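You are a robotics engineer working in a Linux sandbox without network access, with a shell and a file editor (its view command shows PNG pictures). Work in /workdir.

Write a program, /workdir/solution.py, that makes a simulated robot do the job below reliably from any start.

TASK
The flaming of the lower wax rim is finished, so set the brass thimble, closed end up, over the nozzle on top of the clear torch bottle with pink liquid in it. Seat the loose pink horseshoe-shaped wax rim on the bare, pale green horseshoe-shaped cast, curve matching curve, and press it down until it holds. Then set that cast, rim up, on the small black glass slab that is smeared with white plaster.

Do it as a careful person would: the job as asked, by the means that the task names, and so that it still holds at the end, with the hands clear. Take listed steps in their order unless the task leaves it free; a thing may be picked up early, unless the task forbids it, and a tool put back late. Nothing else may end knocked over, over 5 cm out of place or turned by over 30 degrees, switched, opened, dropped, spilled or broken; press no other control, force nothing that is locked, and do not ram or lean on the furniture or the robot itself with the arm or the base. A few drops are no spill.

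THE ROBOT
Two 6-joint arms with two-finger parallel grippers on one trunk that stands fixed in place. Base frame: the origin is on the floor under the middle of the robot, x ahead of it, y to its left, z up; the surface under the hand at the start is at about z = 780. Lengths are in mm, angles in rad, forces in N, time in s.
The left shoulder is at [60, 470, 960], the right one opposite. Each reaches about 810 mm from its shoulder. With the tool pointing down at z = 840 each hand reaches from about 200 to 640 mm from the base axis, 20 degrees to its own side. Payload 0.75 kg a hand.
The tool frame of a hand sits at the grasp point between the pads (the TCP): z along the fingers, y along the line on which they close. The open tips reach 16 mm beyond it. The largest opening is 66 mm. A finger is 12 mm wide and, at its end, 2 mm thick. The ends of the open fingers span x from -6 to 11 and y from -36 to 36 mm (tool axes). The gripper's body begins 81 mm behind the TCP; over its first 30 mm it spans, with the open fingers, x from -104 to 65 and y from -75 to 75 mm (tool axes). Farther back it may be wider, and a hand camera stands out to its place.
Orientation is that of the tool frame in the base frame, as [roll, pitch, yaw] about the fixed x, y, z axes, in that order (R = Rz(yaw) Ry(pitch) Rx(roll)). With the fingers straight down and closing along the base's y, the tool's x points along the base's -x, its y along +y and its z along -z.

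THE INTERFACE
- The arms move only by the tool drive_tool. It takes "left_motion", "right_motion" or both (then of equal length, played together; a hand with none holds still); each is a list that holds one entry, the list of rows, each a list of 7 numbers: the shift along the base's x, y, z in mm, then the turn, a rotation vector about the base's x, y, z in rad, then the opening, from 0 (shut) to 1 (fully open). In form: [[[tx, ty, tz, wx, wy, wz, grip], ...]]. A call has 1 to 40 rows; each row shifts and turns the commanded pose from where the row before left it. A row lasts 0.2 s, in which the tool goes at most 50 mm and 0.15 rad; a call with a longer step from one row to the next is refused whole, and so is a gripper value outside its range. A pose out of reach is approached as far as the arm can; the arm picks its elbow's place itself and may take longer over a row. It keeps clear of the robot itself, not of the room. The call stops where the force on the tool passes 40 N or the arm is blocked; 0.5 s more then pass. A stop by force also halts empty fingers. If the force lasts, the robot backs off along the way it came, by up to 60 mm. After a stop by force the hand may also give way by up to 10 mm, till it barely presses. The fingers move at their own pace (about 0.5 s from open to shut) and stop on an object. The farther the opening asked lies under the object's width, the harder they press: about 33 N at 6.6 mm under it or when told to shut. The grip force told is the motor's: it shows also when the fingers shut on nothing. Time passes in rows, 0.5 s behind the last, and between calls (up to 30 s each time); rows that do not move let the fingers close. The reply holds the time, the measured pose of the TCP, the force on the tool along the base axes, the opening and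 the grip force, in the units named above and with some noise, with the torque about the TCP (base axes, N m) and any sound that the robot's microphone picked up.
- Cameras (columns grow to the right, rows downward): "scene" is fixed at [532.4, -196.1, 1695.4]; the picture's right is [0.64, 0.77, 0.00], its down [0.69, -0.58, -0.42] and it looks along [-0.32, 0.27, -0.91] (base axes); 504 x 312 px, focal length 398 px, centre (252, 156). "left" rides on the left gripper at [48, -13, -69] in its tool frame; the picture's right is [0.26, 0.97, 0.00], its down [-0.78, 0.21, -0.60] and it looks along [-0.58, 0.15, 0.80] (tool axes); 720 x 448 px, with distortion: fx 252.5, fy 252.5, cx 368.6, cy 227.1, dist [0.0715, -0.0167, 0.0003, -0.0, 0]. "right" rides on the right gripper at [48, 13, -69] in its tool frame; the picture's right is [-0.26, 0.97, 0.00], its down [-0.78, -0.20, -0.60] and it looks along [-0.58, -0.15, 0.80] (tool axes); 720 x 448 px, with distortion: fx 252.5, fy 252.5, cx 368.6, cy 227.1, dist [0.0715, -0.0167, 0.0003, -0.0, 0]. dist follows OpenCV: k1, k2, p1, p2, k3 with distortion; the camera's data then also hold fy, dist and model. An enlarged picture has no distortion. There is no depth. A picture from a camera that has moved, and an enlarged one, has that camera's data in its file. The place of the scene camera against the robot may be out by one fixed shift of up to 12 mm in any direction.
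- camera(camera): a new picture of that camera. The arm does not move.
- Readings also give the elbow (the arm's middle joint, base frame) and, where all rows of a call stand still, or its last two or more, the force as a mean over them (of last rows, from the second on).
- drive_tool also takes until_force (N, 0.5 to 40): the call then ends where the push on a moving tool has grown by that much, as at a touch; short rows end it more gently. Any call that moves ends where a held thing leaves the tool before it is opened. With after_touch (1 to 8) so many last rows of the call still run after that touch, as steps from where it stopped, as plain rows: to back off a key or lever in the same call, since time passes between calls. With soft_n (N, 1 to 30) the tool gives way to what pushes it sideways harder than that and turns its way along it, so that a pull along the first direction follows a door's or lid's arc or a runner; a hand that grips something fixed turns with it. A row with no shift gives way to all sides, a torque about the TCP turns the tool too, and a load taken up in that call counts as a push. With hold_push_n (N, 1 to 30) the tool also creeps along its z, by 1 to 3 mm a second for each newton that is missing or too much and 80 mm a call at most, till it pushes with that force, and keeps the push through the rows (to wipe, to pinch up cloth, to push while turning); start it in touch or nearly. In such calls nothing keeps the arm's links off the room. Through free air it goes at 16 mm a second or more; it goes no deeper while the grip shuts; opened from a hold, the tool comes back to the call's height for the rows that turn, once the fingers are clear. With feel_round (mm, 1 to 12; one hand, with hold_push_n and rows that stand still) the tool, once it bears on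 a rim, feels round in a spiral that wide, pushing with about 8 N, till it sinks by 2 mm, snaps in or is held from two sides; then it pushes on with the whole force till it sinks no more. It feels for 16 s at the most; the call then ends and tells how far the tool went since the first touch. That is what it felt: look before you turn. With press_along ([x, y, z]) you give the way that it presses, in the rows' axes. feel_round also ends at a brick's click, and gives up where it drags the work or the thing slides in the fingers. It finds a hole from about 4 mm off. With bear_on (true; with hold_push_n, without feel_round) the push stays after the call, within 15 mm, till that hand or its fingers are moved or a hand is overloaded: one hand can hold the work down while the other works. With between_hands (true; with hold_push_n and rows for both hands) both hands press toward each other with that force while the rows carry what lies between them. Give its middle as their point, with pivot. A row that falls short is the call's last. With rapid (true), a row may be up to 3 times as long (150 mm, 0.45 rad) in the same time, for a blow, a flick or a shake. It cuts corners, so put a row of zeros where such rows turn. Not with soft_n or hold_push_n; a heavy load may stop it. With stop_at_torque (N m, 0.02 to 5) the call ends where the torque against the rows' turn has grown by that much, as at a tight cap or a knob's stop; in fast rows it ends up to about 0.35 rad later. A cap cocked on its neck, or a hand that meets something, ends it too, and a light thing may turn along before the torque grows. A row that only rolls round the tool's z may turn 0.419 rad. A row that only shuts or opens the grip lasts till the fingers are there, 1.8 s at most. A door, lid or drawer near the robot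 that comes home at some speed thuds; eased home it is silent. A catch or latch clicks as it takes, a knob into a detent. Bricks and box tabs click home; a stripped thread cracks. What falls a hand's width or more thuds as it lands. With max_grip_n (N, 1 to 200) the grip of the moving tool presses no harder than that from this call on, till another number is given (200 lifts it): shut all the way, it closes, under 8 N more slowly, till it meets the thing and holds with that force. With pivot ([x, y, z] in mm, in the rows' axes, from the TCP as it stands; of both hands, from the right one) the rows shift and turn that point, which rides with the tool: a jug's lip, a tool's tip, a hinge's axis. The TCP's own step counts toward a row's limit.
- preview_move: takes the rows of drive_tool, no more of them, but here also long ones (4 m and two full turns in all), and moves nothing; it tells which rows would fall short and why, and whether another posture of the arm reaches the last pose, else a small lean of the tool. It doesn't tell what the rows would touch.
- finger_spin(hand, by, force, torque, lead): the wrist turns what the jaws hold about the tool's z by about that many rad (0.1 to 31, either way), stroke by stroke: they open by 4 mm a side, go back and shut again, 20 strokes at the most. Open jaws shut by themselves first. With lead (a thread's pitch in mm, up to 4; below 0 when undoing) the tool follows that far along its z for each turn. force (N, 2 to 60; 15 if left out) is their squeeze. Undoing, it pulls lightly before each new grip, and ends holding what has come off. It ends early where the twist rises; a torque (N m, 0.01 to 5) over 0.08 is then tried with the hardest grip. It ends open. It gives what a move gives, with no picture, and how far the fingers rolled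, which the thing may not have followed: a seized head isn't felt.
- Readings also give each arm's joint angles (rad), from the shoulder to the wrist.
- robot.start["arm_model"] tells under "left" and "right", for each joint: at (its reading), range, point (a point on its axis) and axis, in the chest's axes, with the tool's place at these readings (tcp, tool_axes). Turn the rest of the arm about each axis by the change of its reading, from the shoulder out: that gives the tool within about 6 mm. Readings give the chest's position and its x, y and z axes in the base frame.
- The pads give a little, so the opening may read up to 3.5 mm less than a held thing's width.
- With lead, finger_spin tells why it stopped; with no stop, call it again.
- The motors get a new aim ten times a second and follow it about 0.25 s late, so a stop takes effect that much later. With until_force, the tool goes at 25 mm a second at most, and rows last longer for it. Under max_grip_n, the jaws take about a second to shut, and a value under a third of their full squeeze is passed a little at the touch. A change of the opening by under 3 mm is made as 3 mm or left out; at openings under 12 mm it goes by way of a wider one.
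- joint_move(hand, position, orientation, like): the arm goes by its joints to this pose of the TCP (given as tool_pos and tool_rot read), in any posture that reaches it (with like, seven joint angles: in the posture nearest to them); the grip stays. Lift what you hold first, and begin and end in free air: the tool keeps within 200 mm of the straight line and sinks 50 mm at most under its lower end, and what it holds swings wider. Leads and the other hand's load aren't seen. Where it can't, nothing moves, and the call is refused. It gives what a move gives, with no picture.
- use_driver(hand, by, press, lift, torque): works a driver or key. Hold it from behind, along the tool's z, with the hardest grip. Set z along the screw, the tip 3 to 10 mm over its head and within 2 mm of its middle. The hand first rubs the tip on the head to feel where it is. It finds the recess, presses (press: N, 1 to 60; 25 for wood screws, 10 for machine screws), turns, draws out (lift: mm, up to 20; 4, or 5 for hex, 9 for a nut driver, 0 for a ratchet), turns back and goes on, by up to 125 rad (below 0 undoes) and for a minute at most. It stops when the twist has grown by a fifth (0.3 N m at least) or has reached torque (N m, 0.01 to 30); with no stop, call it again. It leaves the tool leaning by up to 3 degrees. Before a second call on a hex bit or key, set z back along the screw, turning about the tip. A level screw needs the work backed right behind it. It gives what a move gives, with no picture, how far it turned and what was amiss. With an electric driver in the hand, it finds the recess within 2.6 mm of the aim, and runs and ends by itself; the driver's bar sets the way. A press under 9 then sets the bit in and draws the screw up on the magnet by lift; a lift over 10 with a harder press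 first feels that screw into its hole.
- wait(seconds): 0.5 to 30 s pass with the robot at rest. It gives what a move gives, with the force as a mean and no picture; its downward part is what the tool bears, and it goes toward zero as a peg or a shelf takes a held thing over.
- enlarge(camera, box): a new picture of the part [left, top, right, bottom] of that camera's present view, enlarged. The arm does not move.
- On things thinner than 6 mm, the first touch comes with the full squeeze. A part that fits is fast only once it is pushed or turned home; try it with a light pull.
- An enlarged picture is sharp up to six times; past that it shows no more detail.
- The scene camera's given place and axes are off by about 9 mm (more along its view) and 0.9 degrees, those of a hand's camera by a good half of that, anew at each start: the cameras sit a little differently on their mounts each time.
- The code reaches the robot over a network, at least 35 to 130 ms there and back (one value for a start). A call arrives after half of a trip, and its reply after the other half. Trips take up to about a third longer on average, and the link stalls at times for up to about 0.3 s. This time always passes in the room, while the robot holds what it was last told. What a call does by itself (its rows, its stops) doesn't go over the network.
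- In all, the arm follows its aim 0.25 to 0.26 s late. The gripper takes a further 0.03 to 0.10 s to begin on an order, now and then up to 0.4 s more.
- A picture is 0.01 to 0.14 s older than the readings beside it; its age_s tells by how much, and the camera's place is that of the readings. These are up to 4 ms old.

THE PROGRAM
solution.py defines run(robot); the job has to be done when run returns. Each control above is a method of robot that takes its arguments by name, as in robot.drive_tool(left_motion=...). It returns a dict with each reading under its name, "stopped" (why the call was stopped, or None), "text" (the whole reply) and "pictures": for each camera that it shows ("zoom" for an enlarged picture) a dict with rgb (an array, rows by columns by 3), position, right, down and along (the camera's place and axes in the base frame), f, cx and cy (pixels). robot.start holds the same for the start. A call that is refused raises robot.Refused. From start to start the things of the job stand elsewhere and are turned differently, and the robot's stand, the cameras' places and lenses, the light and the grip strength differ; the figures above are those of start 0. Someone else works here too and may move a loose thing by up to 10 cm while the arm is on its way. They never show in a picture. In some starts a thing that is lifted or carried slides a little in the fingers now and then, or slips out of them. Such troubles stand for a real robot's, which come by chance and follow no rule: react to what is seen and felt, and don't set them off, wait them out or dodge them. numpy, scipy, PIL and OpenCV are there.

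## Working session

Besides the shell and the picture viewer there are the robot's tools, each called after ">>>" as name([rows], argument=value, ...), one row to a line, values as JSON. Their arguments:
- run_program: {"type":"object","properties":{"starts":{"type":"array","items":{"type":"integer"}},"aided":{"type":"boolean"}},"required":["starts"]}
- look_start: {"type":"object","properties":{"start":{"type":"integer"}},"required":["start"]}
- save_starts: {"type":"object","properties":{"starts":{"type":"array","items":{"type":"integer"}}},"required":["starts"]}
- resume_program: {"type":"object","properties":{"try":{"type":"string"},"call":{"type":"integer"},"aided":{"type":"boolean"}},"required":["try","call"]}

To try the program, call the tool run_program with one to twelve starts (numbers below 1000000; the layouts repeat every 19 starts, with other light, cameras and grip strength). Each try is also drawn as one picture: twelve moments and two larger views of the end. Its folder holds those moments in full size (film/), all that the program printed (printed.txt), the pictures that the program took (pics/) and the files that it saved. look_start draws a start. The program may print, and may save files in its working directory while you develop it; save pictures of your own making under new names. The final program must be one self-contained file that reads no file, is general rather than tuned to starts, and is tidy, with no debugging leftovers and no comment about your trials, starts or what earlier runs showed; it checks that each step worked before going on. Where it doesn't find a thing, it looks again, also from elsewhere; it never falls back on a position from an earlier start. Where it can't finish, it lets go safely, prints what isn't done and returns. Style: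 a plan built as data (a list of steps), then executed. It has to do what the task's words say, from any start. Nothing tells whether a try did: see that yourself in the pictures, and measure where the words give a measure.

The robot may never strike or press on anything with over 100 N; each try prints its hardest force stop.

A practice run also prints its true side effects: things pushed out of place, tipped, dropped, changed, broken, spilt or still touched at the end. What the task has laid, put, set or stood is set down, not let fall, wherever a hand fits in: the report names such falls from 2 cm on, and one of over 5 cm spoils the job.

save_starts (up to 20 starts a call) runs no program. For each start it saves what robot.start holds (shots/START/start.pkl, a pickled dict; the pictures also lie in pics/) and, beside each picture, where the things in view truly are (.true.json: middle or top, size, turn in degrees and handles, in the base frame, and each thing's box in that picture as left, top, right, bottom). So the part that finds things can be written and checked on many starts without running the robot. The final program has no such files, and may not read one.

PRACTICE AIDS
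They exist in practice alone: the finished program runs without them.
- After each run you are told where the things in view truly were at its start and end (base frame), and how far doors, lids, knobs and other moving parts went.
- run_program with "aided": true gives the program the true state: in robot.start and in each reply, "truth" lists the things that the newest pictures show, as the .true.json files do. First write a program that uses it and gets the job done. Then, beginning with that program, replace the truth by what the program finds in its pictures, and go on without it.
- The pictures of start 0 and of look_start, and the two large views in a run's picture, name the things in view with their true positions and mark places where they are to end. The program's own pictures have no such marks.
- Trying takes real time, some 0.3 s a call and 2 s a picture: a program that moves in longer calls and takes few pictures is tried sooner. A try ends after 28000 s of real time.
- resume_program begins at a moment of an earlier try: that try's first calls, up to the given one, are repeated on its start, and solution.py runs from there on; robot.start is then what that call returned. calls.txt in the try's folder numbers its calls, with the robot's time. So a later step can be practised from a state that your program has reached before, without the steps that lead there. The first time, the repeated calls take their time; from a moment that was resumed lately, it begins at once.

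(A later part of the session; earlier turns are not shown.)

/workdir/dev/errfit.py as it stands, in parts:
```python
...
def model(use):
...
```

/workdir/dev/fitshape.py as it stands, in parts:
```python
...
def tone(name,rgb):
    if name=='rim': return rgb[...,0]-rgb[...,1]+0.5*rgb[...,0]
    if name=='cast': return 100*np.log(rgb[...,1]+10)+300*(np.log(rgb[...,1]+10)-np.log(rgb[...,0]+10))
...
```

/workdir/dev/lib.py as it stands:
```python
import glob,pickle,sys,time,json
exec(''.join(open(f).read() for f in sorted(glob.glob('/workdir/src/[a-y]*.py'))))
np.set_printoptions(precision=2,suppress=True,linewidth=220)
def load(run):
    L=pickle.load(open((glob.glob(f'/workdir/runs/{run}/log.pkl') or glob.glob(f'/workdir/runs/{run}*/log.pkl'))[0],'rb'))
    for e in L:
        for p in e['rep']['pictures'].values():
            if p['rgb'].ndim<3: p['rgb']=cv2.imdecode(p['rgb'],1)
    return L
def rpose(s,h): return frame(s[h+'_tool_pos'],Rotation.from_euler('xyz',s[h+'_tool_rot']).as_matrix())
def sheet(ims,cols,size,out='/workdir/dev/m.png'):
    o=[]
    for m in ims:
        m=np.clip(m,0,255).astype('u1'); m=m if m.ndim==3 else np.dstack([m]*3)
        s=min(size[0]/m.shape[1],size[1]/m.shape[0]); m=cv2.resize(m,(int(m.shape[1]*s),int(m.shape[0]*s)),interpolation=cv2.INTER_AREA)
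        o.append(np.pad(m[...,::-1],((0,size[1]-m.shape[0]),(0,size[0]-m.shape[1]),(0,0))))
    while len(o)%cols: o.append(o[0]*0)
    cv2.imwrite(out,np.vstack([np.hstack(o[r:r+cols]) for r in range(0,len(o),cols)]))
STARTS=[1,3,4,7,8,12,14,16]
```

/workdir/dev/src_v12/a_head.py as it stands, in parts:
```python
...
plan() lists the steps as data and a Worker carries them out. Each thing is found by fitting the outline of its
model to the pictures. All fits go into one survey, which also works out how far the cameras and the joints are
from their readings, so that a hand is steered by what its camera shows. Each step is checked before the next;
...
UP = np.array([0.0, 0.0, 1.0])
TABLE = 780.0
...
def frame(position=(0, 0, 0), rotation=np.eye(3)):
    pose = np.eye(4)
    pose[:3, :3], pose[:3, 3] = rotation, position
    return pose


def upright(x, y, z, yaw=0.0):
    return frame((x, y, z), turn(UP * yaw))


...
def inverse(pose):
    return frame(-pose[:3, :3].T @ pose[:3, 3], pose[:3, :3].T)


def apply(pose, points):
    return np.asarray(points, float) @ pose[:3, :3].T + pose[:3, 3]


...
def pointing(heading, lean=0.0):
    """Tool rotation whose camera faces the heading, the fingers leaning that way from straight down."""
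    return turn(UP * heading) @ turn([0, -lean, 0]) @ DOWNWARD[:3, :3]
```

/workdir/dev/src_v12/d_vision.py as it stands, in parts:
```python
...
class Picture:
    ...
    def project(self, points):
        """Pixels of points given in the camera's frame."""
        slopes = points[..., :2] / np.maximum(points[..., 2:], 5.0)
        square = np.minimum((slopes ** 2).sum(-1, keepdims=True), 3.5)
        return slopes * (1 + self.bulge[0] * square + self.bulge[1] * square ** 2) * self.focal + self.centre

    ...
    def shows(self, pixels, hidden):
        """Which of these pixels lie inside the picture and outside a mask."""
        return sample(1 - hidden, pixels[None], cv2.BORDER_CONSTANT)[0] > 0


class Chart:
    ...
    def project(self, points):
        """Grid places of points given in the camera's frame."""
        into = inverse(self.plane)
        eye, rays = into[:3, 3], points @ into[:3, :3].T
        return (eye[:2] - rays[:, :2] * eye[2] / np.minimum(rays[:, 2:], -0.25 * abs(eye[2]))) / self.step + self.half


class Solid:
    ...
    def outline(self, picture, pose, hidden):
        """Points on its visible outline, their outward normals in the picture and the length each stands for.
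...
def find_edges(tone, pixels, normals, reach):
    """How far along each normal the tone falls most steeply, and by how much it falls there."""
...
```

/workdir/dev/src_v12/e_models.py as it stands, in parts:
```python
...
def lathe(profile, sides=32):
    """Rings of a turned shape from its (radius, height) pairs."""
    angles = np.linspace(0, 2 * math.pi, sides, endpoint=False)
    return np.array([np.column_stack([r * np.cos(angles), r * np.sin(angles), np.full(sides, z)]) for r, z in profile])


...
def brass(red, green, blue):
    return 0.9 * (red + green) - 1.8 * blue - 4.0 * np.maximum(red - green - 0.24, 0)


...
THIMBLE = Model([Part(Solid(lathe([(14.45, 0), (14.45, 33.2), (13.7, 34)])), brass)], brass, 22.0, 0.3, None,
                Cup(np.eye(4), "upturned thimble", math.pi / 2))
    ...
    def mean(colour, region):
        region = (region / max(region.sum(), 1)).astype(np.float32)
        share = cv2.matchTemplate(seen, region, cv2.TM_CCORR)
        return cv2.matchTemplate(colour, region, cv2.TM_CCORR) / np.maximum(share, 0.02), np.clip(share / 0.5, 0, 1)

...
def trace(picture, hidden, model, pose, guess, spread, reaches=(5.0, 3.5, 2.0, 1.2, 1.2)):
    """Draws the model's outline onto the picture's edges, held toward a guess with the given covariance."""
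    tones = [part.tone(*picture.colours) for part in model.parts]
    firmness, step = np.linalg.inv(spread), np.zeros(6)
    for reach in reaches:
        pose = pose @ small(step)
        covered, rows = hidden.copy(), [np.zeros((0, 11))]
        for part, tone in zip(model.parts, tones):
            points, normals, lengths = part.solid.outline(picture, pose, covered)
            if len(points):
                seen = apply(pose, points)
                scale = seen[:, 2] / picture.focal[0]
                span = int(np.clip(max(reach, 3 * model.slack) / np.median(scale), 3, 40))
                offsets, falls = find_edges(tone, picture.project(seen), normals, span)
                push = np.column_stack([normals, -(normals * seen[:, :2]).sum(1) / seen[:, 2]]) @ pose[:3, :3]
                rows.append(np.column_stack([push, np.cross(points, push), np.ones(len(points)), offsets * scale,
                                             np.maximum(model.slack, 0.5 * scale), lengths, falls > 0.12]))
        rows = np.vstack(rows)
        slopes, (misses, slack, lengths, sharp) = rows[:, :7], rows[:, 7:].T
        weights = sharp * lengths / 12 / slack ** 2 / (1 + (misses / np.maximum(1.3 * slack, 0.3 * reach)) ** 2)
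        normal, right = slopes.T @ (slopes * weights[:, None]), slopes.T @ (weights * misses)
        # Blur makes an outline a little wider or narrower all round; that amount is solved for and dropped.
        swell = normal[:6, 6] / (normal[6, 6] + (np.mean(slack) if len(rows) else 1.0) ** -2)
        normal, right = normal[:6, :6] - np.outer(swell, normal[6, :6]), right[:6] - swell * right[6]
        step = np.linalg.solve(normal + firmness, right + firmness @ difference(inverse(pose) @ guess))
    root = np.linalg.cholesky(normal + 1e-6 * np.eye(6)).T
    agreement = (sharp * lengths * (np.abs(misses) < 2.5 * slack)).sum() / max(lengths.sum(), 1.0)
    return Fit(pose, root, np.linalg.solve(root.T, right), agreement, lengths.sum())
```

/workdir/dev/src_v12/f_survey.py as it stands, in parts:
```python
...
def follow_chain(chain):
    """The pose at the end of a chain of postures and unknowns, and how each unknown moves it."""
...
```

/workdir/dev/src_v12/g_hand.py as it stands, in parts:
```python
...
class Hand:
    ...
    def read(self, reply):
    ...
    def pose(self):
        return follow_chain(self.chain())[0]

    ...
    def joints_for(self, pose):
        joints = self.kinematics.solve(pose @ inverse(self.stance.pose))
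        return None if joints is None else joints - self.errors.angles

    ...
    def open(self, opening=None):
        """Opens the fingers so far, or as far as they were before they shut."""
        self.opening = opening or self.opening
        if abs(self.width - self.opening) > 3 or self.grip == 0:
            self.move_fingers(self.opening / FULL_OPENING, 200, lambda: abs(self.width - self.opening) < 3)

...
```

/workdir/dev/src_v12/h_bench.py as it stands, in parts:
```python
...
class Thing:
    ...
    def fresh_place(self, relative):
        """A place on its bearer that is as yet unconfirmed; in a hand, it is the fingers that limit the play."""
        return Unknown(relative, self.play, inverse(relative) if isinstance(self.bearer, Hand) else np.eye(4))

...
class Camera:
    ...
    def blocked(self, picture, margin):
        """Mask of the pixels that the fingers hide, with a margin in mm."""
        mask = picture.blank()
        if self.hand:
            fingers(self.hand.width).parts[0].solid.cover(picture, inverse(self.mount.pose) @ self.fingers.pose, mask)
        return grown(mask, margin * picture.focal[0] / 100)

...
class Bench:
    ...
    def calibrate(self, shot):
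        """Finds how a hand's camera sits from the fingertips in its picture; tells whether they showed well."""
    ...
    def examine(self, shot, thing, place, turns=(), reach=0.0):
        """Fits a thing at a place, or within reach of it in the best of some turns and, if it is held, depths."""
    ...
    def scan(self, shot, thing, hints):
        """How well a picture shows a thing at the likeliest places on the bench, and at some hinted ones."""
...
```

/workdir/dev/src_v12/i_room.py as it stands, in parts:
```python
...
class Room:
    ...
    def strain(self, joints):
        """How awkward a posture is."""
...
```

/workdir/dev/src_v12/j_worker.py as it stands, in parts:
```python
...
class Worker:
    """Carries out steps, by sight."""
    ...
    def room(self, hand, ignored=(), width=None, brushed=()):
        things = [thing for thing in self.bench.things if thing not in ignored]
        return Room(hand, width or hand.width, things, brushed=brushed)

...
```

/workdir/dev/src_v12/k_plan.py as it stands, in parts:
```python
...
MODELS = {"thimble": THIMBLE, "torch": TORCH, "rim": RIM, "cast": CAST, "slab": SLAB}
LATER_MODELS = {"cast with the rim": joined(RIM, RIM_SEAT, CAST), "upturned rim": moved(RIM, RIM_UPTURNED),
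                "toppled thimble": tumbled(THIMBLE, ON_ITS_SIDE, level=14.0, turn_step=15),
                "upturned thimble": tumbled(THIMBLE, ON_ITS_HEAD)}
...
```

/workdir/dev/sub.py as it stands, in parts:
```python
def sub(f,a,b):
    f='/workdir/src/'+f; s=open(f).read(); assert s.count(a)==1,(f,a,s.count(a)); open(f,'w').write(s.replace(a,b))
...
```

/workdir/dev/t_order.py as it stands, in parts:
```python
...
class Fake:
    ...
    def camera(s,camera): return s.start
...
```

>>> save_starts(starts=[1000,1001,1002,1003,1004,1005,1006,1007,1008,1009,1010,1011,1012,1013,1014,1015,1016,1017,1018,1019])

```text
shots/1000: start.pkl, pics/000_scene.true.json, pics/000_right.true.json, pics/000_left.true.json
shots/1001: start.pkl, pics/000_scene.true.json, pics/000_right.true.json, pics/000_left.true.json
shots/1002: start.pkl, pics/000_scene.true.json, pics/000_right.true.json, pics/000_left.true.json
shots/1003: start.pkl, pics/000_scene.true.json, pics/000_right.true.json, pics/000_left.true.json
shots/1004: start.pkl, pics/000_scene.true.json, pics/000_right.true.json, pics/000_left.true.json
shots/1005: start.pkl, pics/000_scene.true.json, pics/000_right.true.json, pics/000_left.true.json
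shots/1006: start.pkl, pics/000_scene.true.json, pics/000_right.true.json, pics/000_left.true.json
shots/1007: start.pkl, pics/000_scene.true.json, pics/000_right.true.json, pics/000_left.true.json
shots/1008: start.pkl, pics/000_scene.true.json, pics/000_right.true.json, pics/000_left.true.json
shots/1009: start.pkl, pics/000_scene.true.json, pics/000_right.true.json, pics/000_left.true.json
shots/1010: start.pkl, pics/000_scene.true.json, pics/000_right.true.json, pics/000_left.true.json
shots/1011: start.pkl, pics/000_scene.true.json, pics/000_right.true.json, pics/000_left.true.json
shots/1012: start.pkl, pics/000_scene.true.json, pics/000_right.true.json, pics/000_left.true.json
shots/1013: start.pkl, pics/000_scene.true.json, pics/000_right.true.json, pics/000_left.true.json
shots/1014: start.pkl, pics/000_scene.true.json, pics/000_right.true.json, pics/000_left.true.json
shots/1015: start.pkl, pics/000_scene.true.json, pics/000_right.true.json, pics/000_left.true.json
shots/1016: start.pkl, pics/000_scene.true.json, pics/000_right.true.json, pics/000_left.true.json
shots/1017: start.pkl, pics/000_scene.true.json, pics/000_right.true.json, pics/000_left.true.json
shots/1018: start.pkl, pics/000_scene.true.json, pics/000_right.true.json, pics/000_left.true.json
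shots/1019: start.pkl, pics/000_scene.true.json, pics/000_right.true.json, pics/000_left.true.json
```

>>> save_starts(starts=[1020,1021,1022,1023,1024,1025,1026,1027,1028,1029,1030,1031,1032,1033,1034,1035,1036,1037,1038,1039])

```text
shots/1020: start.pkl, pics/000_scene.true.json, pics/000_right.true.json, pics/000_left.true.json
shots/1021: start.pkl, pics/000_scene.true.json, pics/000_right.true.json, pics/000_left.true.json
shots/1022: start.pkl, pics/000_scene.true.json, pics/000_right.true.json, pics/000_left.true.json
shots/1023: start.pkl, pics/000_scene.true.json, pics/000_right.true.json, pics/000_left.true.json
shots/1024: start.pkl, pics/000_scene.true.json, pics/000_right.true.json, pics/000_left.true.json
shots/1025: start.pkl, pics/000_scene.true.json, pics/000_right.true.json, pics/000_left.true.json
shots/1026: start.pkl, pics/000_scene.true.json, pics/000_right.true.json, pics/000_left.true.json
shots/1027: start.pkl, pics/000_scene.true.json, pics/000_right.true.json, pics/000_left.true.json
shots/1028: start.pkl, pics/000_scene.true.json, pics/000_right.true.json, pics/000_left.true.json
shots/1029: start.pkl, pics/000_scene.true.json, pics/000_right.true.json, pics/000_left.true.json
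shots/1030: start.pkl, pics/000_scene.true.json, pics/000_right.true.json, pics/000_left.true.json
shots/1031: start.pkl, pics/000_scene.true.json, pics/000_right.true.json, pics/000_left.true.json
shots/1032: start.pkl, pics/000_scene.true.json, pics/000_right.true.json, pics/000_left.true.json
shots/1033: start.pkl, pics/000_scene.true.json, pics/000_right.true.json, pics/000_left.true.json
shots/1034: start.pkl, pics/000_scene.true.json, pics/000_right.true.json, pics/000_left.true.json
shots/1035: start.pkl, pics/000_scene.true.json, pics/000_right.true.json, pics/000_left.true.json
shots/1036: start.pkl, pics/000_scene.true.json, pics/000_right.true.json, pics/000_left.true.json
shots/1037: start.pkl, pics/000_scene.true.json, pics/000_right.true.json, pics/000_left.true.json
shots/1038: start.pkl, pics/000_scene.true.json, pics/000_right.true.json, pics/000_left.true.json
shots/1039: start.pkl, pics/000_scene.true.json, pics/000_right.true.json, pics/000_left.true.json
```

```bash
cd /workdir/dev && cat > t_first.py <<'E'
from lib import *
import lib
lib.LOG=lambda *a: None
TN = {'thimble': 'tall snuffing thimble', 'torch': 'alcohol torch', 'rim': 'lower wax rim', 'cast': 'lower jaw cast', 'slab': 'mixing slab'}
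class Fake:
    def __init__(s,start): s.start=start
def truth(n):
    T={}
    for f in glob.glob(f'/workdir/shots/{n}/pics/*.true.json'):
        j=json.load(open(f))
        for t in (j if isinstance(j,list) else j['things']): T[t['name']]=t
    return T
def first(n,names=TN):
    r=pickle.load(open(f'/workdir/shots/{n}/start.pkl','rb')); w=Worker(Fake(r),{**MODELS,**LATER_MODELS}); T=truth(n)
    for sh in w.first_shots[:2]: w.bench.calibrate(sh)
    out={}
    for name in names:
        th=w.things[name]; c=np.array(T[TN[name]]['centre'])[:2] if TN[name] in T else None; row=[]; bad=[]
        for sh in w.first_shots:
            fs=w.bench.scan(sh,th,())
            sc=[(min(f.contrast,.6)*f.merit**2,f.contrast,f.merit,c is not None and np.linalg.norm(f.place.pose[:2,3]-c)<60) for f in fs]
            row.append(max([s[:3] for s in sc if s[3]],default=(0,0,0))); bad+=[s[0] for s in sc if not s[3]]
        out[name]=(row,max(bad,default=0))
    return w,out
if __name__=='__main__':
    for n in sys.argv[1:]:
        w,out=first(n)
        for k,(row,bad) in out.items(): print(n,k,np.array(row).tolist() and ' | '.join('%.2f c%.2f m%.2f'%r for r in row),'bad %.2f'%bad)
        print([c.grey for c in w.cameras.values()])
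E
export OMP_NUM_THREADS=1; python3 t_first.py 357 341
```

```text
357 thimble 0.00 c0.00 m0.00 | 0.00 c0.00 m0.00 | 0.06 c0.18 m0.56 bad 0.07
357 torch 0.34 c0.37 m0.96 | 0.45 c0.60 m0.87 | 0.38 c0.50 m0.88 bad 0.01
357 rim 0.16 c0.52 m0.56 | 0.12 c0.63 m0.44 | 0.10 c0.40 m0.50 bad 0.04
357 cast 0.36 c0.76 m0.78 | 0.41 c0.95 m0.83 | 0.33 c0.79 m0.74 bad 0.09
357 slab 0.56 c0.73 m0.97 | 0.00 c0.00 m0.00 | 0.27 c0.41 m0.82 bad 0.05
[array([124.8 , 122.6 , 113.48], dtype=float32), array([94.45, 98.68, 95.43], dtype=float32), array([99.75, 91.95, 83.81], dtype=float32)]
341 thimble 0.00 c0.00 m0.00 | 0.00 c0.00 m0.00 | 0.00 c0.00 m0.00 bad 0.06
341 torch 0.35 c0.39 m0.96 | 0.41 c0.56 m0.85 | 0.48 c0.69 m0.89 bad 0.07
341 rim 0.03 c0.63 m0.23 | 0.24 c0.75 m0.63 | 0.07 c0.48 m0.39 bad 0.05
341 cast 0.46 c0.56 m0.90 | 0.43 c0.56 m0.88 | 0.37 c0.82 m0.78 bad 0.05
341 slab 0.57 c0.73 m0.97 | 0.00 c0.00 m0.00 | 0.57 c0.74 m0.98 bad 0.05
[array([102.  ,  99.94,  91.32], dtype=float32), array([113.61, 113.14, 104.49], dtype=float32), array([99.55, 93.51, 85.01], dtype=float32)]
```

```bash
cd /workdir/dev && cat > t_first2.py <<'E'
from t_first import *
from multiprocessing import Pool
import os
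def job(n): return n,first(n)[1]
if __name__=='__main__':
    ns=sorted(os.listdir('/workdir/shots'),key=int)
    R=dict(Pool(2).map(job,ns)); pickle.dump(R,open(sys.argv[1],'wb'))
    for k in TN:
        a=np.array([R[n][k][0] for n in ns]); bad=np.array([R[n][k][1] for n in ns]); best=a[:,:,0].max(1)
        print(k,'best<.13:',[n for n,b in zip(ns,best) if b<.13],'best pct',np.percentile(best,[5,25,50]),'scene pct',np.percentile(a[:,2,0],[10,25,50]),'bad',np.percentile(bad,[50,90,100]))
        print('   scene<.13:',' '.join(f'{n}({x[2,1]:.2f},{x[2,2]:.2f})' for n,x in zip(ns,a) if x[2,0]<.13))
E
export OMP_NUM_THREADS=1; time python3 t_first2.py /tmp/first0.pkl
```

```text
thimble best<.13: ['341', '357', '1009'] best pct [0.19 0.51 0.55] scene pct [0.   0.22 0.37] bad [0.07 0.16 0.3 ]
   scene<.13: 1(0.44,0.54) 6(0.00,0.00) 15(0.00,0.00) 319(0.00,0.00) 336(0.00,0.00) 341(0.00,0.00) 348(0.00,0.00) 357(0.18,0.56) 359(0.00,0.00) 1000(0.00,0.00) 1009(0.29,0.60) 1013(0.00,0.00) 1025(0.00,0.00) 1032(0.00,0.00) 1038(0.00,0.00)
torch best<.13: ['1008'] best pct [0.29 0.37 0.45] scene pct [0.   0.31 0.35] bad [0.04 0.08 0.1 ]
   scene<.13: 17(0.00,0.00) 18(0.00,0.00) 179(0.00,0.00) 336(0.00,0.00) 350(0.16,0.32) 359(0.00,0.00) 1008(0.00,0.00) 1010(0.00,0.00) 1030(0.00,0.00)
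rim best<.13: ['4', '7', '320', '321', '336', '1005', '1006', '1011', '1016', '1024'] best pct [0.07 0.17 0.21] scene pct [0.04 0.05 0.08] bad [0.05 0.15 0.25]
   scene<.13: 0(0.49,0.24) 2(0.39,0.39) 3(0.43,0.48) 4(0.53,0.37) 5(0.47,0.40) 6(0.46,0.48) 7(0.47,0.40) 8(0.50,0.47) 9(0.46,0.42) 11(0.46,0.49) 13(0.41,0.47) 14(0.51,0.48) 15(0.42,0.43) 16(0.49,0.39) 17(0.47,0.51) 18(0.42,0.31) 179(0.43,0.37) 319(0.35,0.29) 320(0.47,0.38) 321(0.45,0.33) 336(0.57,0.30) 340(0.40,0.35) 341(0.48,0.39) 348(0.40,0.45) 350(0.42,0.35) 357(0.40,0.50) 359(0.40,0.32) 1000(0.46,0.48) 1001(0.40,0.43) 1002(0.40,0.38) 1003(0.38,0.31) 1004(0.38,0.35) 1005(0.49,0.38) 1006(0.48,0.49) 1007(0.43,0.14) 1008(0.37,0.47) 1009(0.44,0.46) 1010(0.44,0.51) 1011(0.46,0.17) 1012(0.38,0.55) 1013(0.46,0.50) 1014(0.44,0.31) 1015(0.44,0.40) 1016(0.45,0.22) 1017(0.43,0.49) 1018(0.39,0.37) 1019(0.41,0.41) 1020(0.44,0.50) 1022(0.52,0.44) 1023(0.44,0.42) 1024(0.50,0.48) 1025(0.42,0.45) 1026(0.46,0.42) 1030(0.39,0.31) 1031(0.41,0.29) 1032(0.39,0.35) 1033(0.42,0.25) 1034(0.47,0.33) 1035(0.42,0.34) 1036(0.41,0.43) 1038(0.34,0.39) 1039(0.26,0.35)
cast best<.13: [] best pct [0.32 0.4  0.45] scene pct [0.17 0.26 0.29] bad [0.12 0.22 0.34]
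   scene<.13: 15(0.41,0.34) 340(0.56,0.43) 1021(0.36,0.36) 1023(0.42,0.45) 1032(0.50,0.46) 1036(0.45,0.51)
slab best<.13: [] best pct [0.53 0.55 0.56] scene pct [0.19 0.45 0.54] bad [0.06 0.09 0.33]
   scene<.13: 6(0.00,0.00) 14(0.31,0.45) 350(0.00,0.00) 1015(0.00,0.00) 1020(0.00,0.00) 1031(0.00,0.00) 1036(0.00,0.00)
real	9m1.877s
user	17m15.724s
sys	0m1.572s
```

```bash
cd /workdir/dev && cat > t_swell.py <<'E'
from t_first import *
def best_find(w,T,name,sh):
    th=w.things[name]; t=T[TN[name]]; pose=upright(*t['centre'][:2],TABLE)
    turns=[UP*math.radians(a) for a in range(0,360,th.model.turn_step or 360)]
    return w.bench.examine(sh,th,th.fresh_place(pose),turns,25.)
ims=[]
for n in sys.argv[2:]:
    w,_=first(n,[]); T=truth(n); name=sys.argv[1]
    for sh in w.first_shots:
        f=best_find(w,T,name,sh); p=sh.picture; part=w.things[name].model.parts[0]
        X,N,l=part.solid.outline(p,f.fit.pose,sh.camera.blocked(p,1.2))
        if not len(X): continue
        px=p.project(apply(f.fit.pose,X)); tone=part.tone(*p.colours); o,fall=find_edges(tone,px,N,3)
        print(n,sh.camera.name,'con %.2f merit %.2f'%(f.contrast,f.merit),'offs',np.percentile(o,[10,25,50,75,90]),'fall',np.percentile(fall,[10,50]))
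        c=px.mean(0); r=max(np.ptp(px,axis=0))*.5+7; s=120/r; M=np.array([[s,0,120-c[0]*s],[0,s,120-c[1]*s]])
        im=cv2.warpAffine(np.exp(np.moveaxis(p.colours,0,2))*sh.camera.grey-8,M,(240,240)); t=cv2.warpAffine(np.dstack([tone*120+100]*3),M,(240,240))
        for u in (px-c)*s+120: cv2.circle(t,tuple(u.astype(int)),1,(0,0,255),-1)
        ims+=[im,t]
sheet(ims,6,(240,240),'/tmp/a.png')
E
export OMP_NUM_THREADS=1; python3 t_swell.py rim 357 1007 1011
```

```text
357 left con 0.53 merit 0.57 offs [0.68 0.97 1.2  1.6  2.37] fall [0.33 0.46]
357 right con 0.65 merit 0.44 offs [0.72 1.02 1.36 2.15 3.  ] fall [0.48 0.63]
357 scene con 0.40 merit 0.50 offs [0.6  0.91 1.25 2.04 2.54] fall [0.37 0.55]
1007 left con 0.64 merit 0.36 offs [0.78 1.05 1.48 2.35 3.  ] fall [0.48 0.64]
1007 right con 0.78 merit 0.48 offs [0.86 1.02 1.28 1.91 2.44] fall [0.62 0.74]
1007 scene con 0.44 merit 0.14 offs [1.14 1.39 1.88 3.   3.56] fall [0.3 0.7]
1011 left con 0.69 merit 0.27 offs [0.95 1.22 1.67 2.56 3.  ] fall [0.57 0.69]
1011 right con 0.67 merit 0.19 offs [1.03 1.39 1.7  2.63 3.5 ] fall [0.55 0.69]
1011 scene con 0.46 merit 0.17 offs [1.13 1.38 1.88 2.74 3.  ] fall [0.45 0.69]
```

View /tmp/a.png

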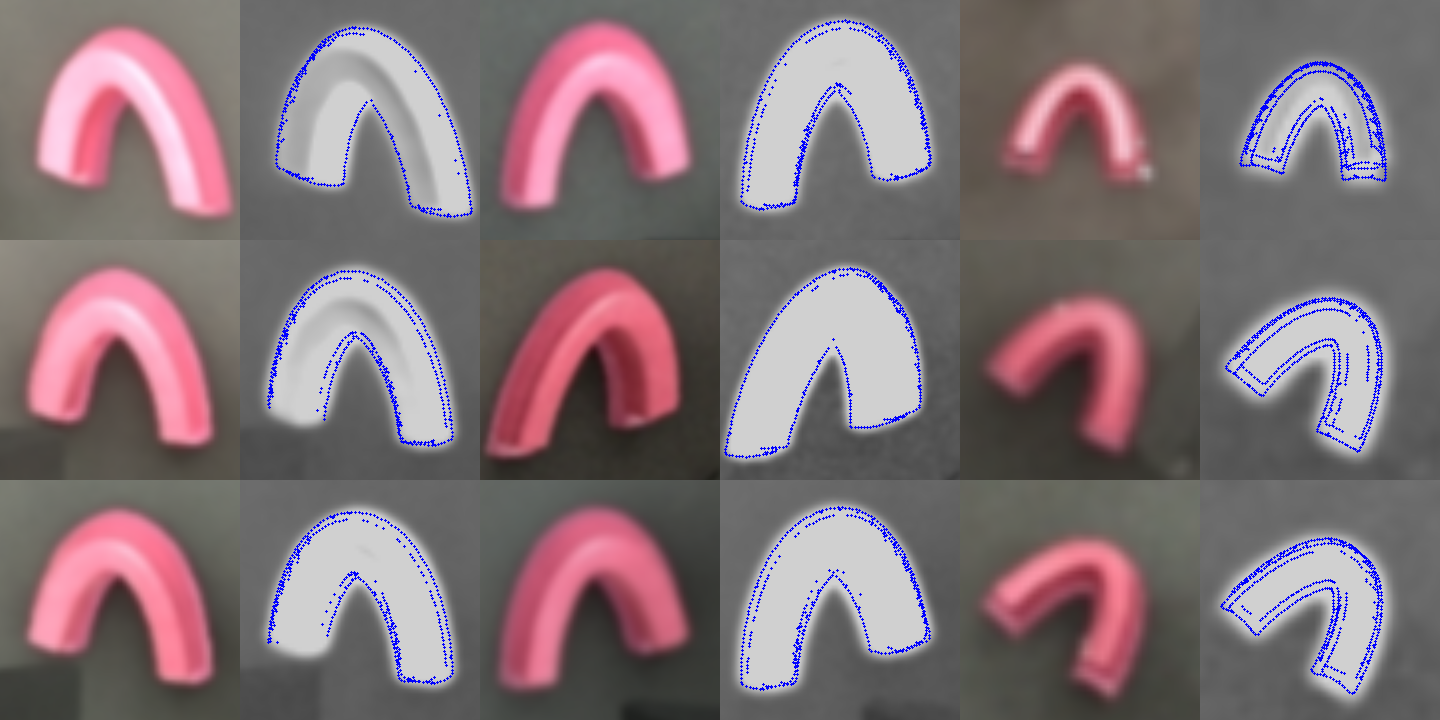

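```bash
cd /workdir/dev && cat sub.py && python3 - <<'E'
import sys; sys.path.insert(0,'.')
f='/workdir/src/e_models.py'; s=open(f).read()
a='''                rows.append(np.column_stack([push, np.cross(points, push), np.ones(len(points)), offsets * scale,
                                             np.maximum(model.slack, 0.5 * scale), lengths, falls > 0.12]))
        rows = np.vstack(rows)
        slopes, (misses, slack, lengths, sharp) = rows[:, :7], rows[:, 7:].T
'''
b='''                rows.append(np.column_stack([push, np.cross(points, push), np.ones(len(points)), offsets * scale,
                                             scale, lengths, falls > 0.12]))
        rows = np.vstack(rows)
        slopes, (misses, scale, lengths, sharp) = rows[:, :7], rows[:, 7:].T
        slack = np.maximum(model.slack, 0.5 * scale)
'''
assert a in s; s=s.replace(a,b)
a='''    agreement = (sharp * lengths * (np.abs(misses) < 2.5 * slack)).sum() / max(lengths.sum(), 1.0)
'''
b='''    blur = np.clip(np.median(np.r_[0.0, misses]), 0, 1.5 * scale)
    agreement = (sharp * lengths * (np.abs(misses - blur) < 2.5 * slack)).sum() / max(lengths.sum(), 1.0)
'''
assert a in s; s=s.replace(a,b); open(f,'w').write(s)
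E
cat > t_crop.py <<'E'
from t_first import *
ims=[]; name=sys.argv[1]
for n in sys.argv[2:]:
    r=pickle.load(open(f'/workdir/shots/{n}/start.pkl','rb')); w=Worker(Fake(r),MODELS); c=truth(n).get(TN[name])
    if not c: print(n,'not in view'); continue
    sh=w.first_shots[2]; p=sh.picture; u=p.project(apply(inverse(follow_chain(sh.chain)[0]),c['centre'])); s=4; M=np.array([[s,0,80-u[0]*s],[0,s,80-u[1]*s]])
    im=cv2.warpAffine(r['pictures']['scene']['rgb'],M,(160,160)); cv2.putText(im,n,(3,14),0,.5,(255,255,0)); ims+=[im,cv2.warpAffine(np.dstack([MODELS[name].cue(*p.colours)*120+100]*3),M,(160,160))]
sheet(ims,8,(160,160),'/tmp/a.png')
E
export OMP_NUM_THREADS=1; python3 t_crop.py thimble 1 6 15 319 336 341 348 357 359 1000 1009 1013 1025 1032 1038 1020
```

```text
def sub(f,a,b):
    f='/workdir/src/'+f; s=open(f).read(); assert s.count(a)==1,(f,a,s.count(a)); open(f,'w').write(s.replace(a,b))
def between(f,a,b,new):
    f='/workdir/src/'+f; s=open(f).read(); i=s.index(a); j=s.index(b,i) if b else len(s); open(f,'w').write(s[:i]+new+s[j:])
```

View /tmp/a.png

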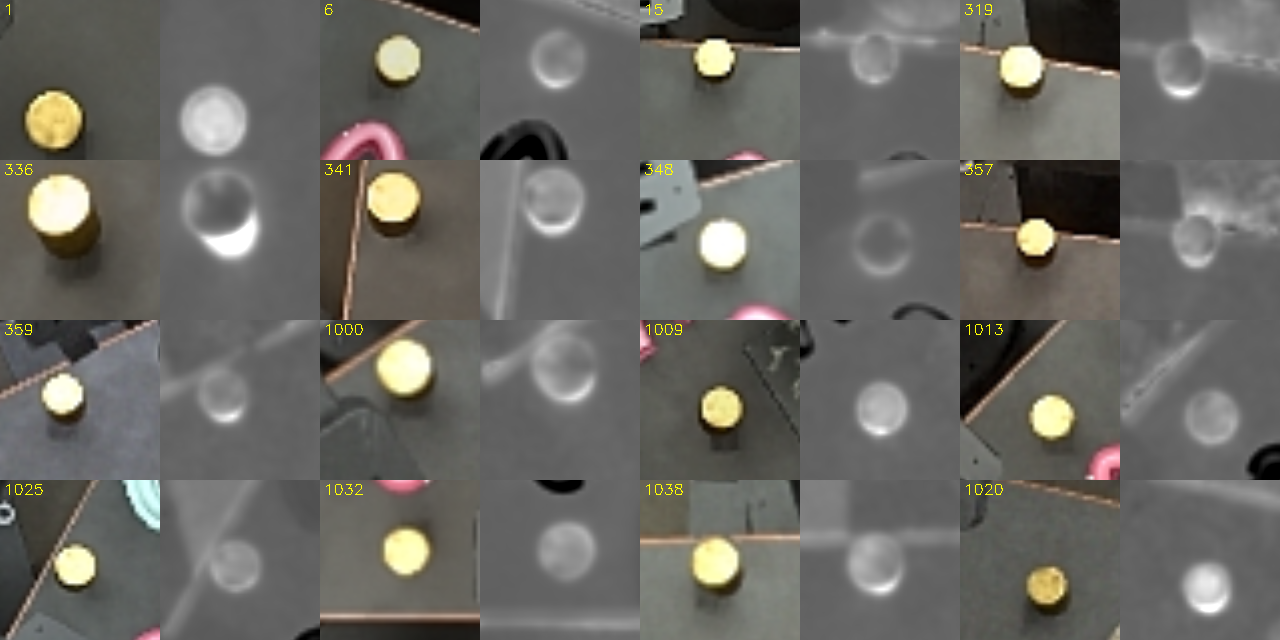

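```bash
cd /workdir/dev && cat replay.py; cat > t_cover.py <<'E'
from t_first import *
w,_=first('357',[]); hand=w.hands[0]; cam=w.cameras[hand]; room=w.room(hand); mask=cam.blocked(cam.lens,2.)
xs,ys=np.arange(240,601,30),np.arange(-390,391,30)
G=np.array([(x,y,TABLE) for x in xs for y in ys]); ring=lathe([(22,0),(22,30)],6).reshape(-1,3)
def cover(pose):
    P=apply(inverse(pose@cam.mount.pose),(G[:,None]+ring).reshape(-1,3))
    ok=cam.lens.shows(cam.lens.project(P),mask)&(P[:,2]>50)&(np.linalg.norm(P,axis=1)<470)
    return (ok.reshape(len(G),-1).mean(1)>.9).reshape(len(xs),len(ys))
def both(poses): c=sum(cover(p).astype(int) for p in poses); return c+c[:,::-1]
def show(c): print('\n'.join(''.join(map(str,r)) for r in c[::-1]),'\n',(c>0).mean(),(c>1).mean())
show(both([frame(p,pointing(-.5,.55)) for p in [(330, 130, 1030), (450, 250, 1030), (270, 330, 1030)]]))
for heading,lean in ((-.5,0),(-.5,-.2),(0,0),(0,-.2),(-.5,.15)):
    C={}
    for p in itertools.product((270,300,330,380,420,450),(30,80,130,190,250,330),(1030,)):
        pose=frame(p,pointing(heading,lean)); st=room.strain(hand.joints_for(pose))
        if st<2.0: c=cover(pose).astype(int); C[p]=(c+c[:,::-1],st)
    if len(C)<3: print(heading,lean,'few',list(C)); continue
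    def val(k): c=sum(C[p][0] for p in k); return (c>0).mean()+.5*(c>1).mean()
    k=max(itertools.combinations(C,3),key=val); print(heading,lean,len(C),k,[round(C[p][1],2) for p in k]); c=sum(C[p][0] for p in k); print((c>0).mean(),(c>1).mean())
E
export OMP_NUM_THREADS=1; python3 t_cover.py
```

```text
from lib import *
import lib
from t_det import draw,NAMES
VERB=False
def LOG(*a):
    if VERB: print(*[round(float(x),2) if isinstance(x,(float,np.floating)) else x for x in a])
lib.LOG=LOG
class Fake:
    def __init__(s,start): s.start=start
def replay(run,ims=None,quiet=False):
    L=load(run); rb=Fake(L[0]['rep'])
    hands={s:Hand(rb,s) for s in ('left','right')}; bodies={s:Body(h) for s,h in hands.items()}
    cams={n:Camera(rb,n,bodies.get(n)) for n in ('scene','left','right')}
    things={v[0]:Thing(k,v[1]) for k,v in NAMES.items()}; B=Bench(list(things.values()))
    rec=[]
    add=B.survey.add
    cur={}
    def add2(c,t,f): add(c,t,f); rec.append((cur['shot'],cur.get('thing'),t,f,cur.get('hidden'),cur.get('truth')))
    B.survey.add=add2
    hid=B.hidden
    def hid2(*a): cur['hidden']=hid(*a); return cur['hidden']
    B.hidden=hid2
    truth={t['name']:t for t in rb.start['truth']}
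    shots={n:c.shot(rb.start['pictures'][n]) for n,c in cams.items()}
    for s in hands: cur.update(shot=shots[s],thing=None,hidden=None); B.calibrate(shots[s])
    for tn,t in things.items():
        finds=sorted([(B.scan(sh,t),sh) for sh in shots.values()],key=lambda a:-a[0].merit)
        cur.update(shot=finds[0][1],thing=t,truth=truth.get(tn))
        if not B.accept(finds[0][1],t,finds[0][0]): print('NOT FOUND',t.name); continue
        for f,sh in finds[1:]:
            cur.update(shot=sh); B.spot(sh,t,45)
    def err(tn):
        P=things[tn].pose; T=truth[tn]
        return np.r_[P[:2,3]-T['centre'][:2],math.degrees(wrapped(yaw_of(P)-math.radians(T['yaw'])))*bool(things[tn].model.turn_step)].round(1)
    if not quiet: print(run,'survey',*[err(tn) for tn in things if things[tn].place])
    for e in L[1:]:
        for h in hands.values():
            if h.side+'_tool_rot' in e['rep']: h.read(e['rep'])
        for t in e['rep'].get('truth',[]): truth[t['name']]=t
        if e['f']=='camera': raw=e
        if e['f']=='enlarge' and e['tag'] in things:
            t=things[e['tag']]; cam=cams[e['k']['camera']]; d=e['rep']['pictures']['zoom']; sh=cam.shot(d)
            cur.update(shot=sh,thing=t,truth=truth[e['tag']]); before=t.pose; old=t.place; ok=B.spot(sh,t)
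            if not ok:
                w=cam.shot(raw['rep']['pictures'][cam.name]); cur.update(shot=w); ok2=B.accept(w,t,B.scan(w,t)); cur.update(shot=sh); ok=B.spot(sh,t); print('   rescan',t.name,ok2,ok)
            f=rec[-1][3]; tool=follow_chain(cam.body.chain())[0]
            if not quiet: print(f'  {t.name:8s} ok {ok} new {old is not t.place} ag {f.agreement:.2f} len {f.length:.0f} err',err(e['tag']),'stance',difference(cam.body.stance.pose)*[1,1,1,57,57,57],'tool err',np.r_[tool[:3,3]-cam.body.hand.pose[:3,3],57.3*turn_vector(tool[:3,:3]@cam.body.hand.pose[:3,:3].T)].round(1))
            if ims is not None:
                im=d['rgb'].copy(); draw(im,sh.picture,cur['hidden'],t.model,f.pose,(0,0,255) if ok else (255,0,0)); ims.setdefault(t.name,[]).append(im)
    if not quiet:
        for s in hands: print('  ',s,'b',bodies[s].errors.angles*1000,'mount',cams[s].mount.miss()*[1,1,1,57,57,57],'fingers',cams[s].fingers.miss()*[1,1,1,57,57,57])
    return B,rec,cams
if __name__=='__main__':
    ims={}
    for s in sys.argv[1:]: replay(f'008_start{s}',ims)
    sheet(sum([v[:4] for v in ims.values()],[]),4,(480,300))
111122222222222222222221111
123222222222444222222222321
122223322224444422223322221
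112222221234444432122222211
112222222323222323222222211
111112223332222233322211111
111111122333222333221111111
111111122222121222221111111
001111121111101111121111100
000000011111101111110000000
000000000000121000000000000
000000000000000000000000000
000000000000000000000000000 
 0.7207977207977208 0.4472934472934473
-0.5 0 31 ((270, 130, 1030), (330, 330, 1030), (420, 130, 1030)) [np.float64(0.01), np.float64(0.0), np.float64(0.39)]
0.9373219373219374 0.8290598290598291
-0.5 -0.2 26 ((300, 130, 1030), (330, 330, 1030), (380, 130, 1030)) [np.float64(0.01), np.float64(0.0), np.float64(0.69)]
0.9857549857549858 0.8148148148148148
0 0 31 ((270, 30, 1030), (330, 130, 1030), (330, 250, 1030)) [np.float64(0.27), np.float64(0.02), np.float64(0.01)]
0.98005698005698 0.7122507122507122
0 -0.2 28 ((300, 30, 1030), (330, 190, 1030), (420, 250, 1030)) [np.float64(1.49), np.float64(0.02), np.float64(0.01)]
0.9829059829059829 0.8347578347578347
-0.5 0.15 34 ((270, 330, 1030), (300, 190, 1030), (380, 130, 1030)) [np.float64(0.0), np.float64(0.01), np.float64(0.0)]
0.9259259259259259 0.7435897435897436
```

```bash
cd /workdir/dev && cat > t_cover2.py <<'E'
exec(open('t_cover.py').read().split('show(both')[0])
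for heading,lean,L in ((0,-.2,[(300,110),(320,280),(420,220)]),(-.25,-.2,[(300,110),(320,300),(410,190)]),(-.5,-.2,[(300,130),(330,330),(380,130)])):
    P=[frame((*p,1030),pointing(heading,lean)) for p in L]; print(heading,L,[round(float(room.strain(hand.joints_for(p))),2) for p in P]); c=both(P)
    show(c) if heading==0 else print((c>0).mean(),(c>1).mean())
E
export OMP_NUM_THREADS=1; python3 t_cover2.py
python3 - <<'E'
from sub import *
sub('e_models.py','''    return 0.9 * (red + green) - 1.8 * blue - 4.0 * np.maximum(red - green - 0.24, 0)
''','''    """Yellow but not orange; where glare washes the yellow out, what is left of it counts for more."""
    glare = 1 + 5.0 * np.maximum(green - 0.55, 0)
    return (0.9 * (red + green) - 1.8 * blue) * glare - 4.0 * np.maximum(red - green - 0.24, 0)
''')
E
python3 t_crop.py thimble 1 6 15 319 336 341 348 357 359 1000 1009 1013 1025 1032 1038 1020
```

```text
0 [(300, 110), (320, 280), (420, 220)] [0.04, 0.01, 0.05]
122222223111000111322222221
222222332111121111233222222
122233332111121111233332221
112333331111101111133333211
112333321112202211123333211
112233321113323311123332211
222223222223222322222322222
222223222222141222222322222
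222222233222121222332222222
322223333333121333333322223
333222223333323333322222333
222222222122222221222222222
222222111111121111111222222 
 0.9857549857549858 0.7521367521367521
-0.25 [(300, 110), (320, 300), (410, 190)] [0.02, 0.0, 0.17]
0.9971509971509972 0.8490028490028491
-0.5 [(300, 130), (330, 330), (380, 130)] [0.01, 0.0, 0.69]
0.9857549857549858 0.8148148148148148
```

View /tmp/a.png

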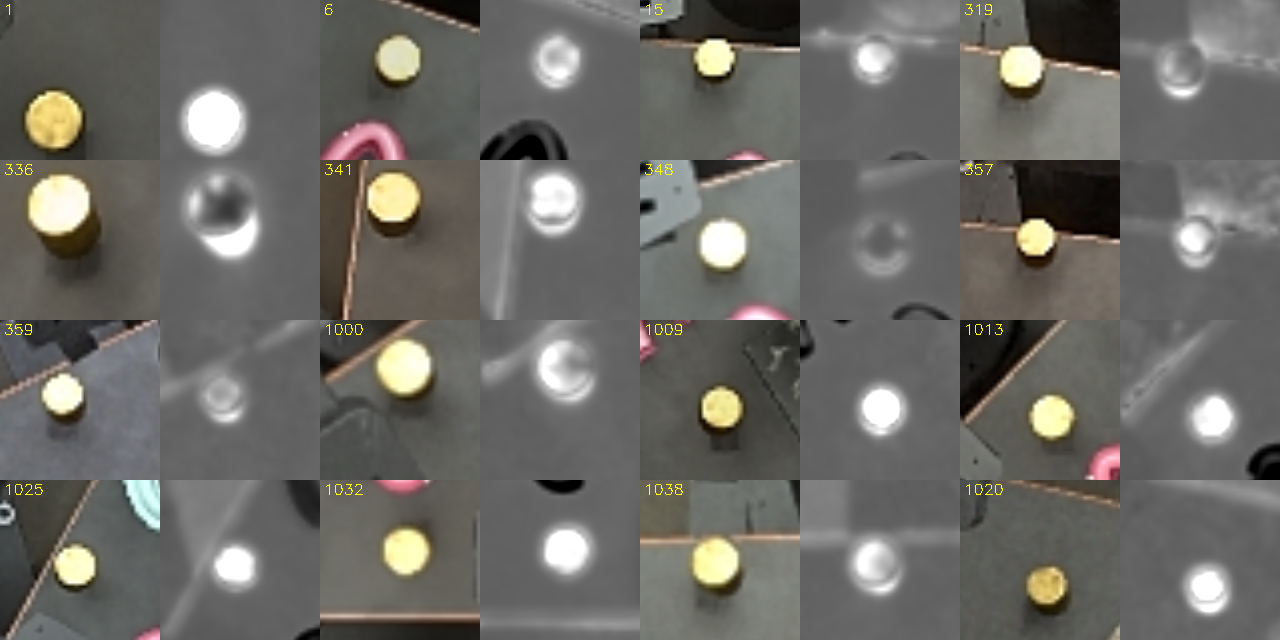

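```bash
cd /workdir/dev && cat > t_brass.py <<'E'
from t_first import *
import lib,os
from multiprocessing import Pool
def old(r,g,b): return .9*(r+g)-1.8*b-4*np.maximum(r-g-.24,0)
def mk(k,g0,cap):
    def f(r,g,b):
        y=.9*(r+g)-1.8*b
        return np.maximum(y,np.minimum(y*(1+k*np.maximum(g-g0,0)),cap))-4*np.maximum(r-g-.24,0)
    return f
V={'old':(old,old),'cue':(old,mk(5,.55,1.2)),'cap.8':(mk(5,.4,.8),)*2,'cap1':(mk(6,.55,1.),)*2}
def job(n):
    w,_=first(n,[]); T=truth(n); out={}
    if TN['thimble'] not in T: return n,None
    c=np.array(T[TN['thimble']]['centre'])[:2]; th=w.things['thimble']
    for v,(tone,cue) in V.items():
        th.model=THIMBLE._replace(parts=[THIMBLE.parts[0]._replace(tone=tone)],cue=cue); row=[]; bad=[0]
        for sh in w.first_shots:
            sc=[(min(f.contrast,.6)*f.merit**2,np.linalg.norm(f.place.pose[:2,3]-c)<60) for f in w.bench.scan(sh,th,())]
            row.append(max([s for s,ok in sc if ok],default=0)); bad+=[s for s,ok in sc if not ok]
        out[v]=row+[max(bad)]
    return n,out
R={n:o for n,o in Pool(2).map(job,sorted(os.listdir('/workdir/shots'),key=int)) if o}
for v in V:
    a=np.array([R[n][v] for n in R]); print(v,'found per camera',(a[:,:3]>.13).sum(0),'of',len(a),'none:',[n for n,x in zip(R,a) if x[:3].max()<.13],'scene miss',[n for n,x in zip(R,a) if x[2]<.13],'bad',np.percentile(a[:,3],[50,90,100]),'bad>true',(a[:,3]>a[:,:3].max(1)).sum())
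E
export OMP_NUM_THREADS=1; time python3 t_brass.py
```

```text
old found per camera [39 64 57] of 70 none: ['341', '357'] scene miss ['6', '15', '319', '336', '341', '348', '357', '359', '1000', '1013', '1025', '1032', '1038'] bad [0.08 0.18 0.3 ] bad>true 3
cue found per camera [39 65 63] of 70 none: [] scene miss ['15', '319', '336', '348', '357', '1000', '1025'] bad [0.08 0.18 0.26] bad>true 1
cap.8 found per camera [38 66 66] of 70 none: [] scene miss ['319', '336', '340', '348'] bad [0.14 0.2  0.29] bad>true 0
cap1 found per camera [38 66 67] of 70 none: [] scene miss ['319', '336', '348'] bad [0.12 0.21 0.3 ] bad>true 0
real	1m16.089s
user	2m24.257s
sys	0m1.110s
```

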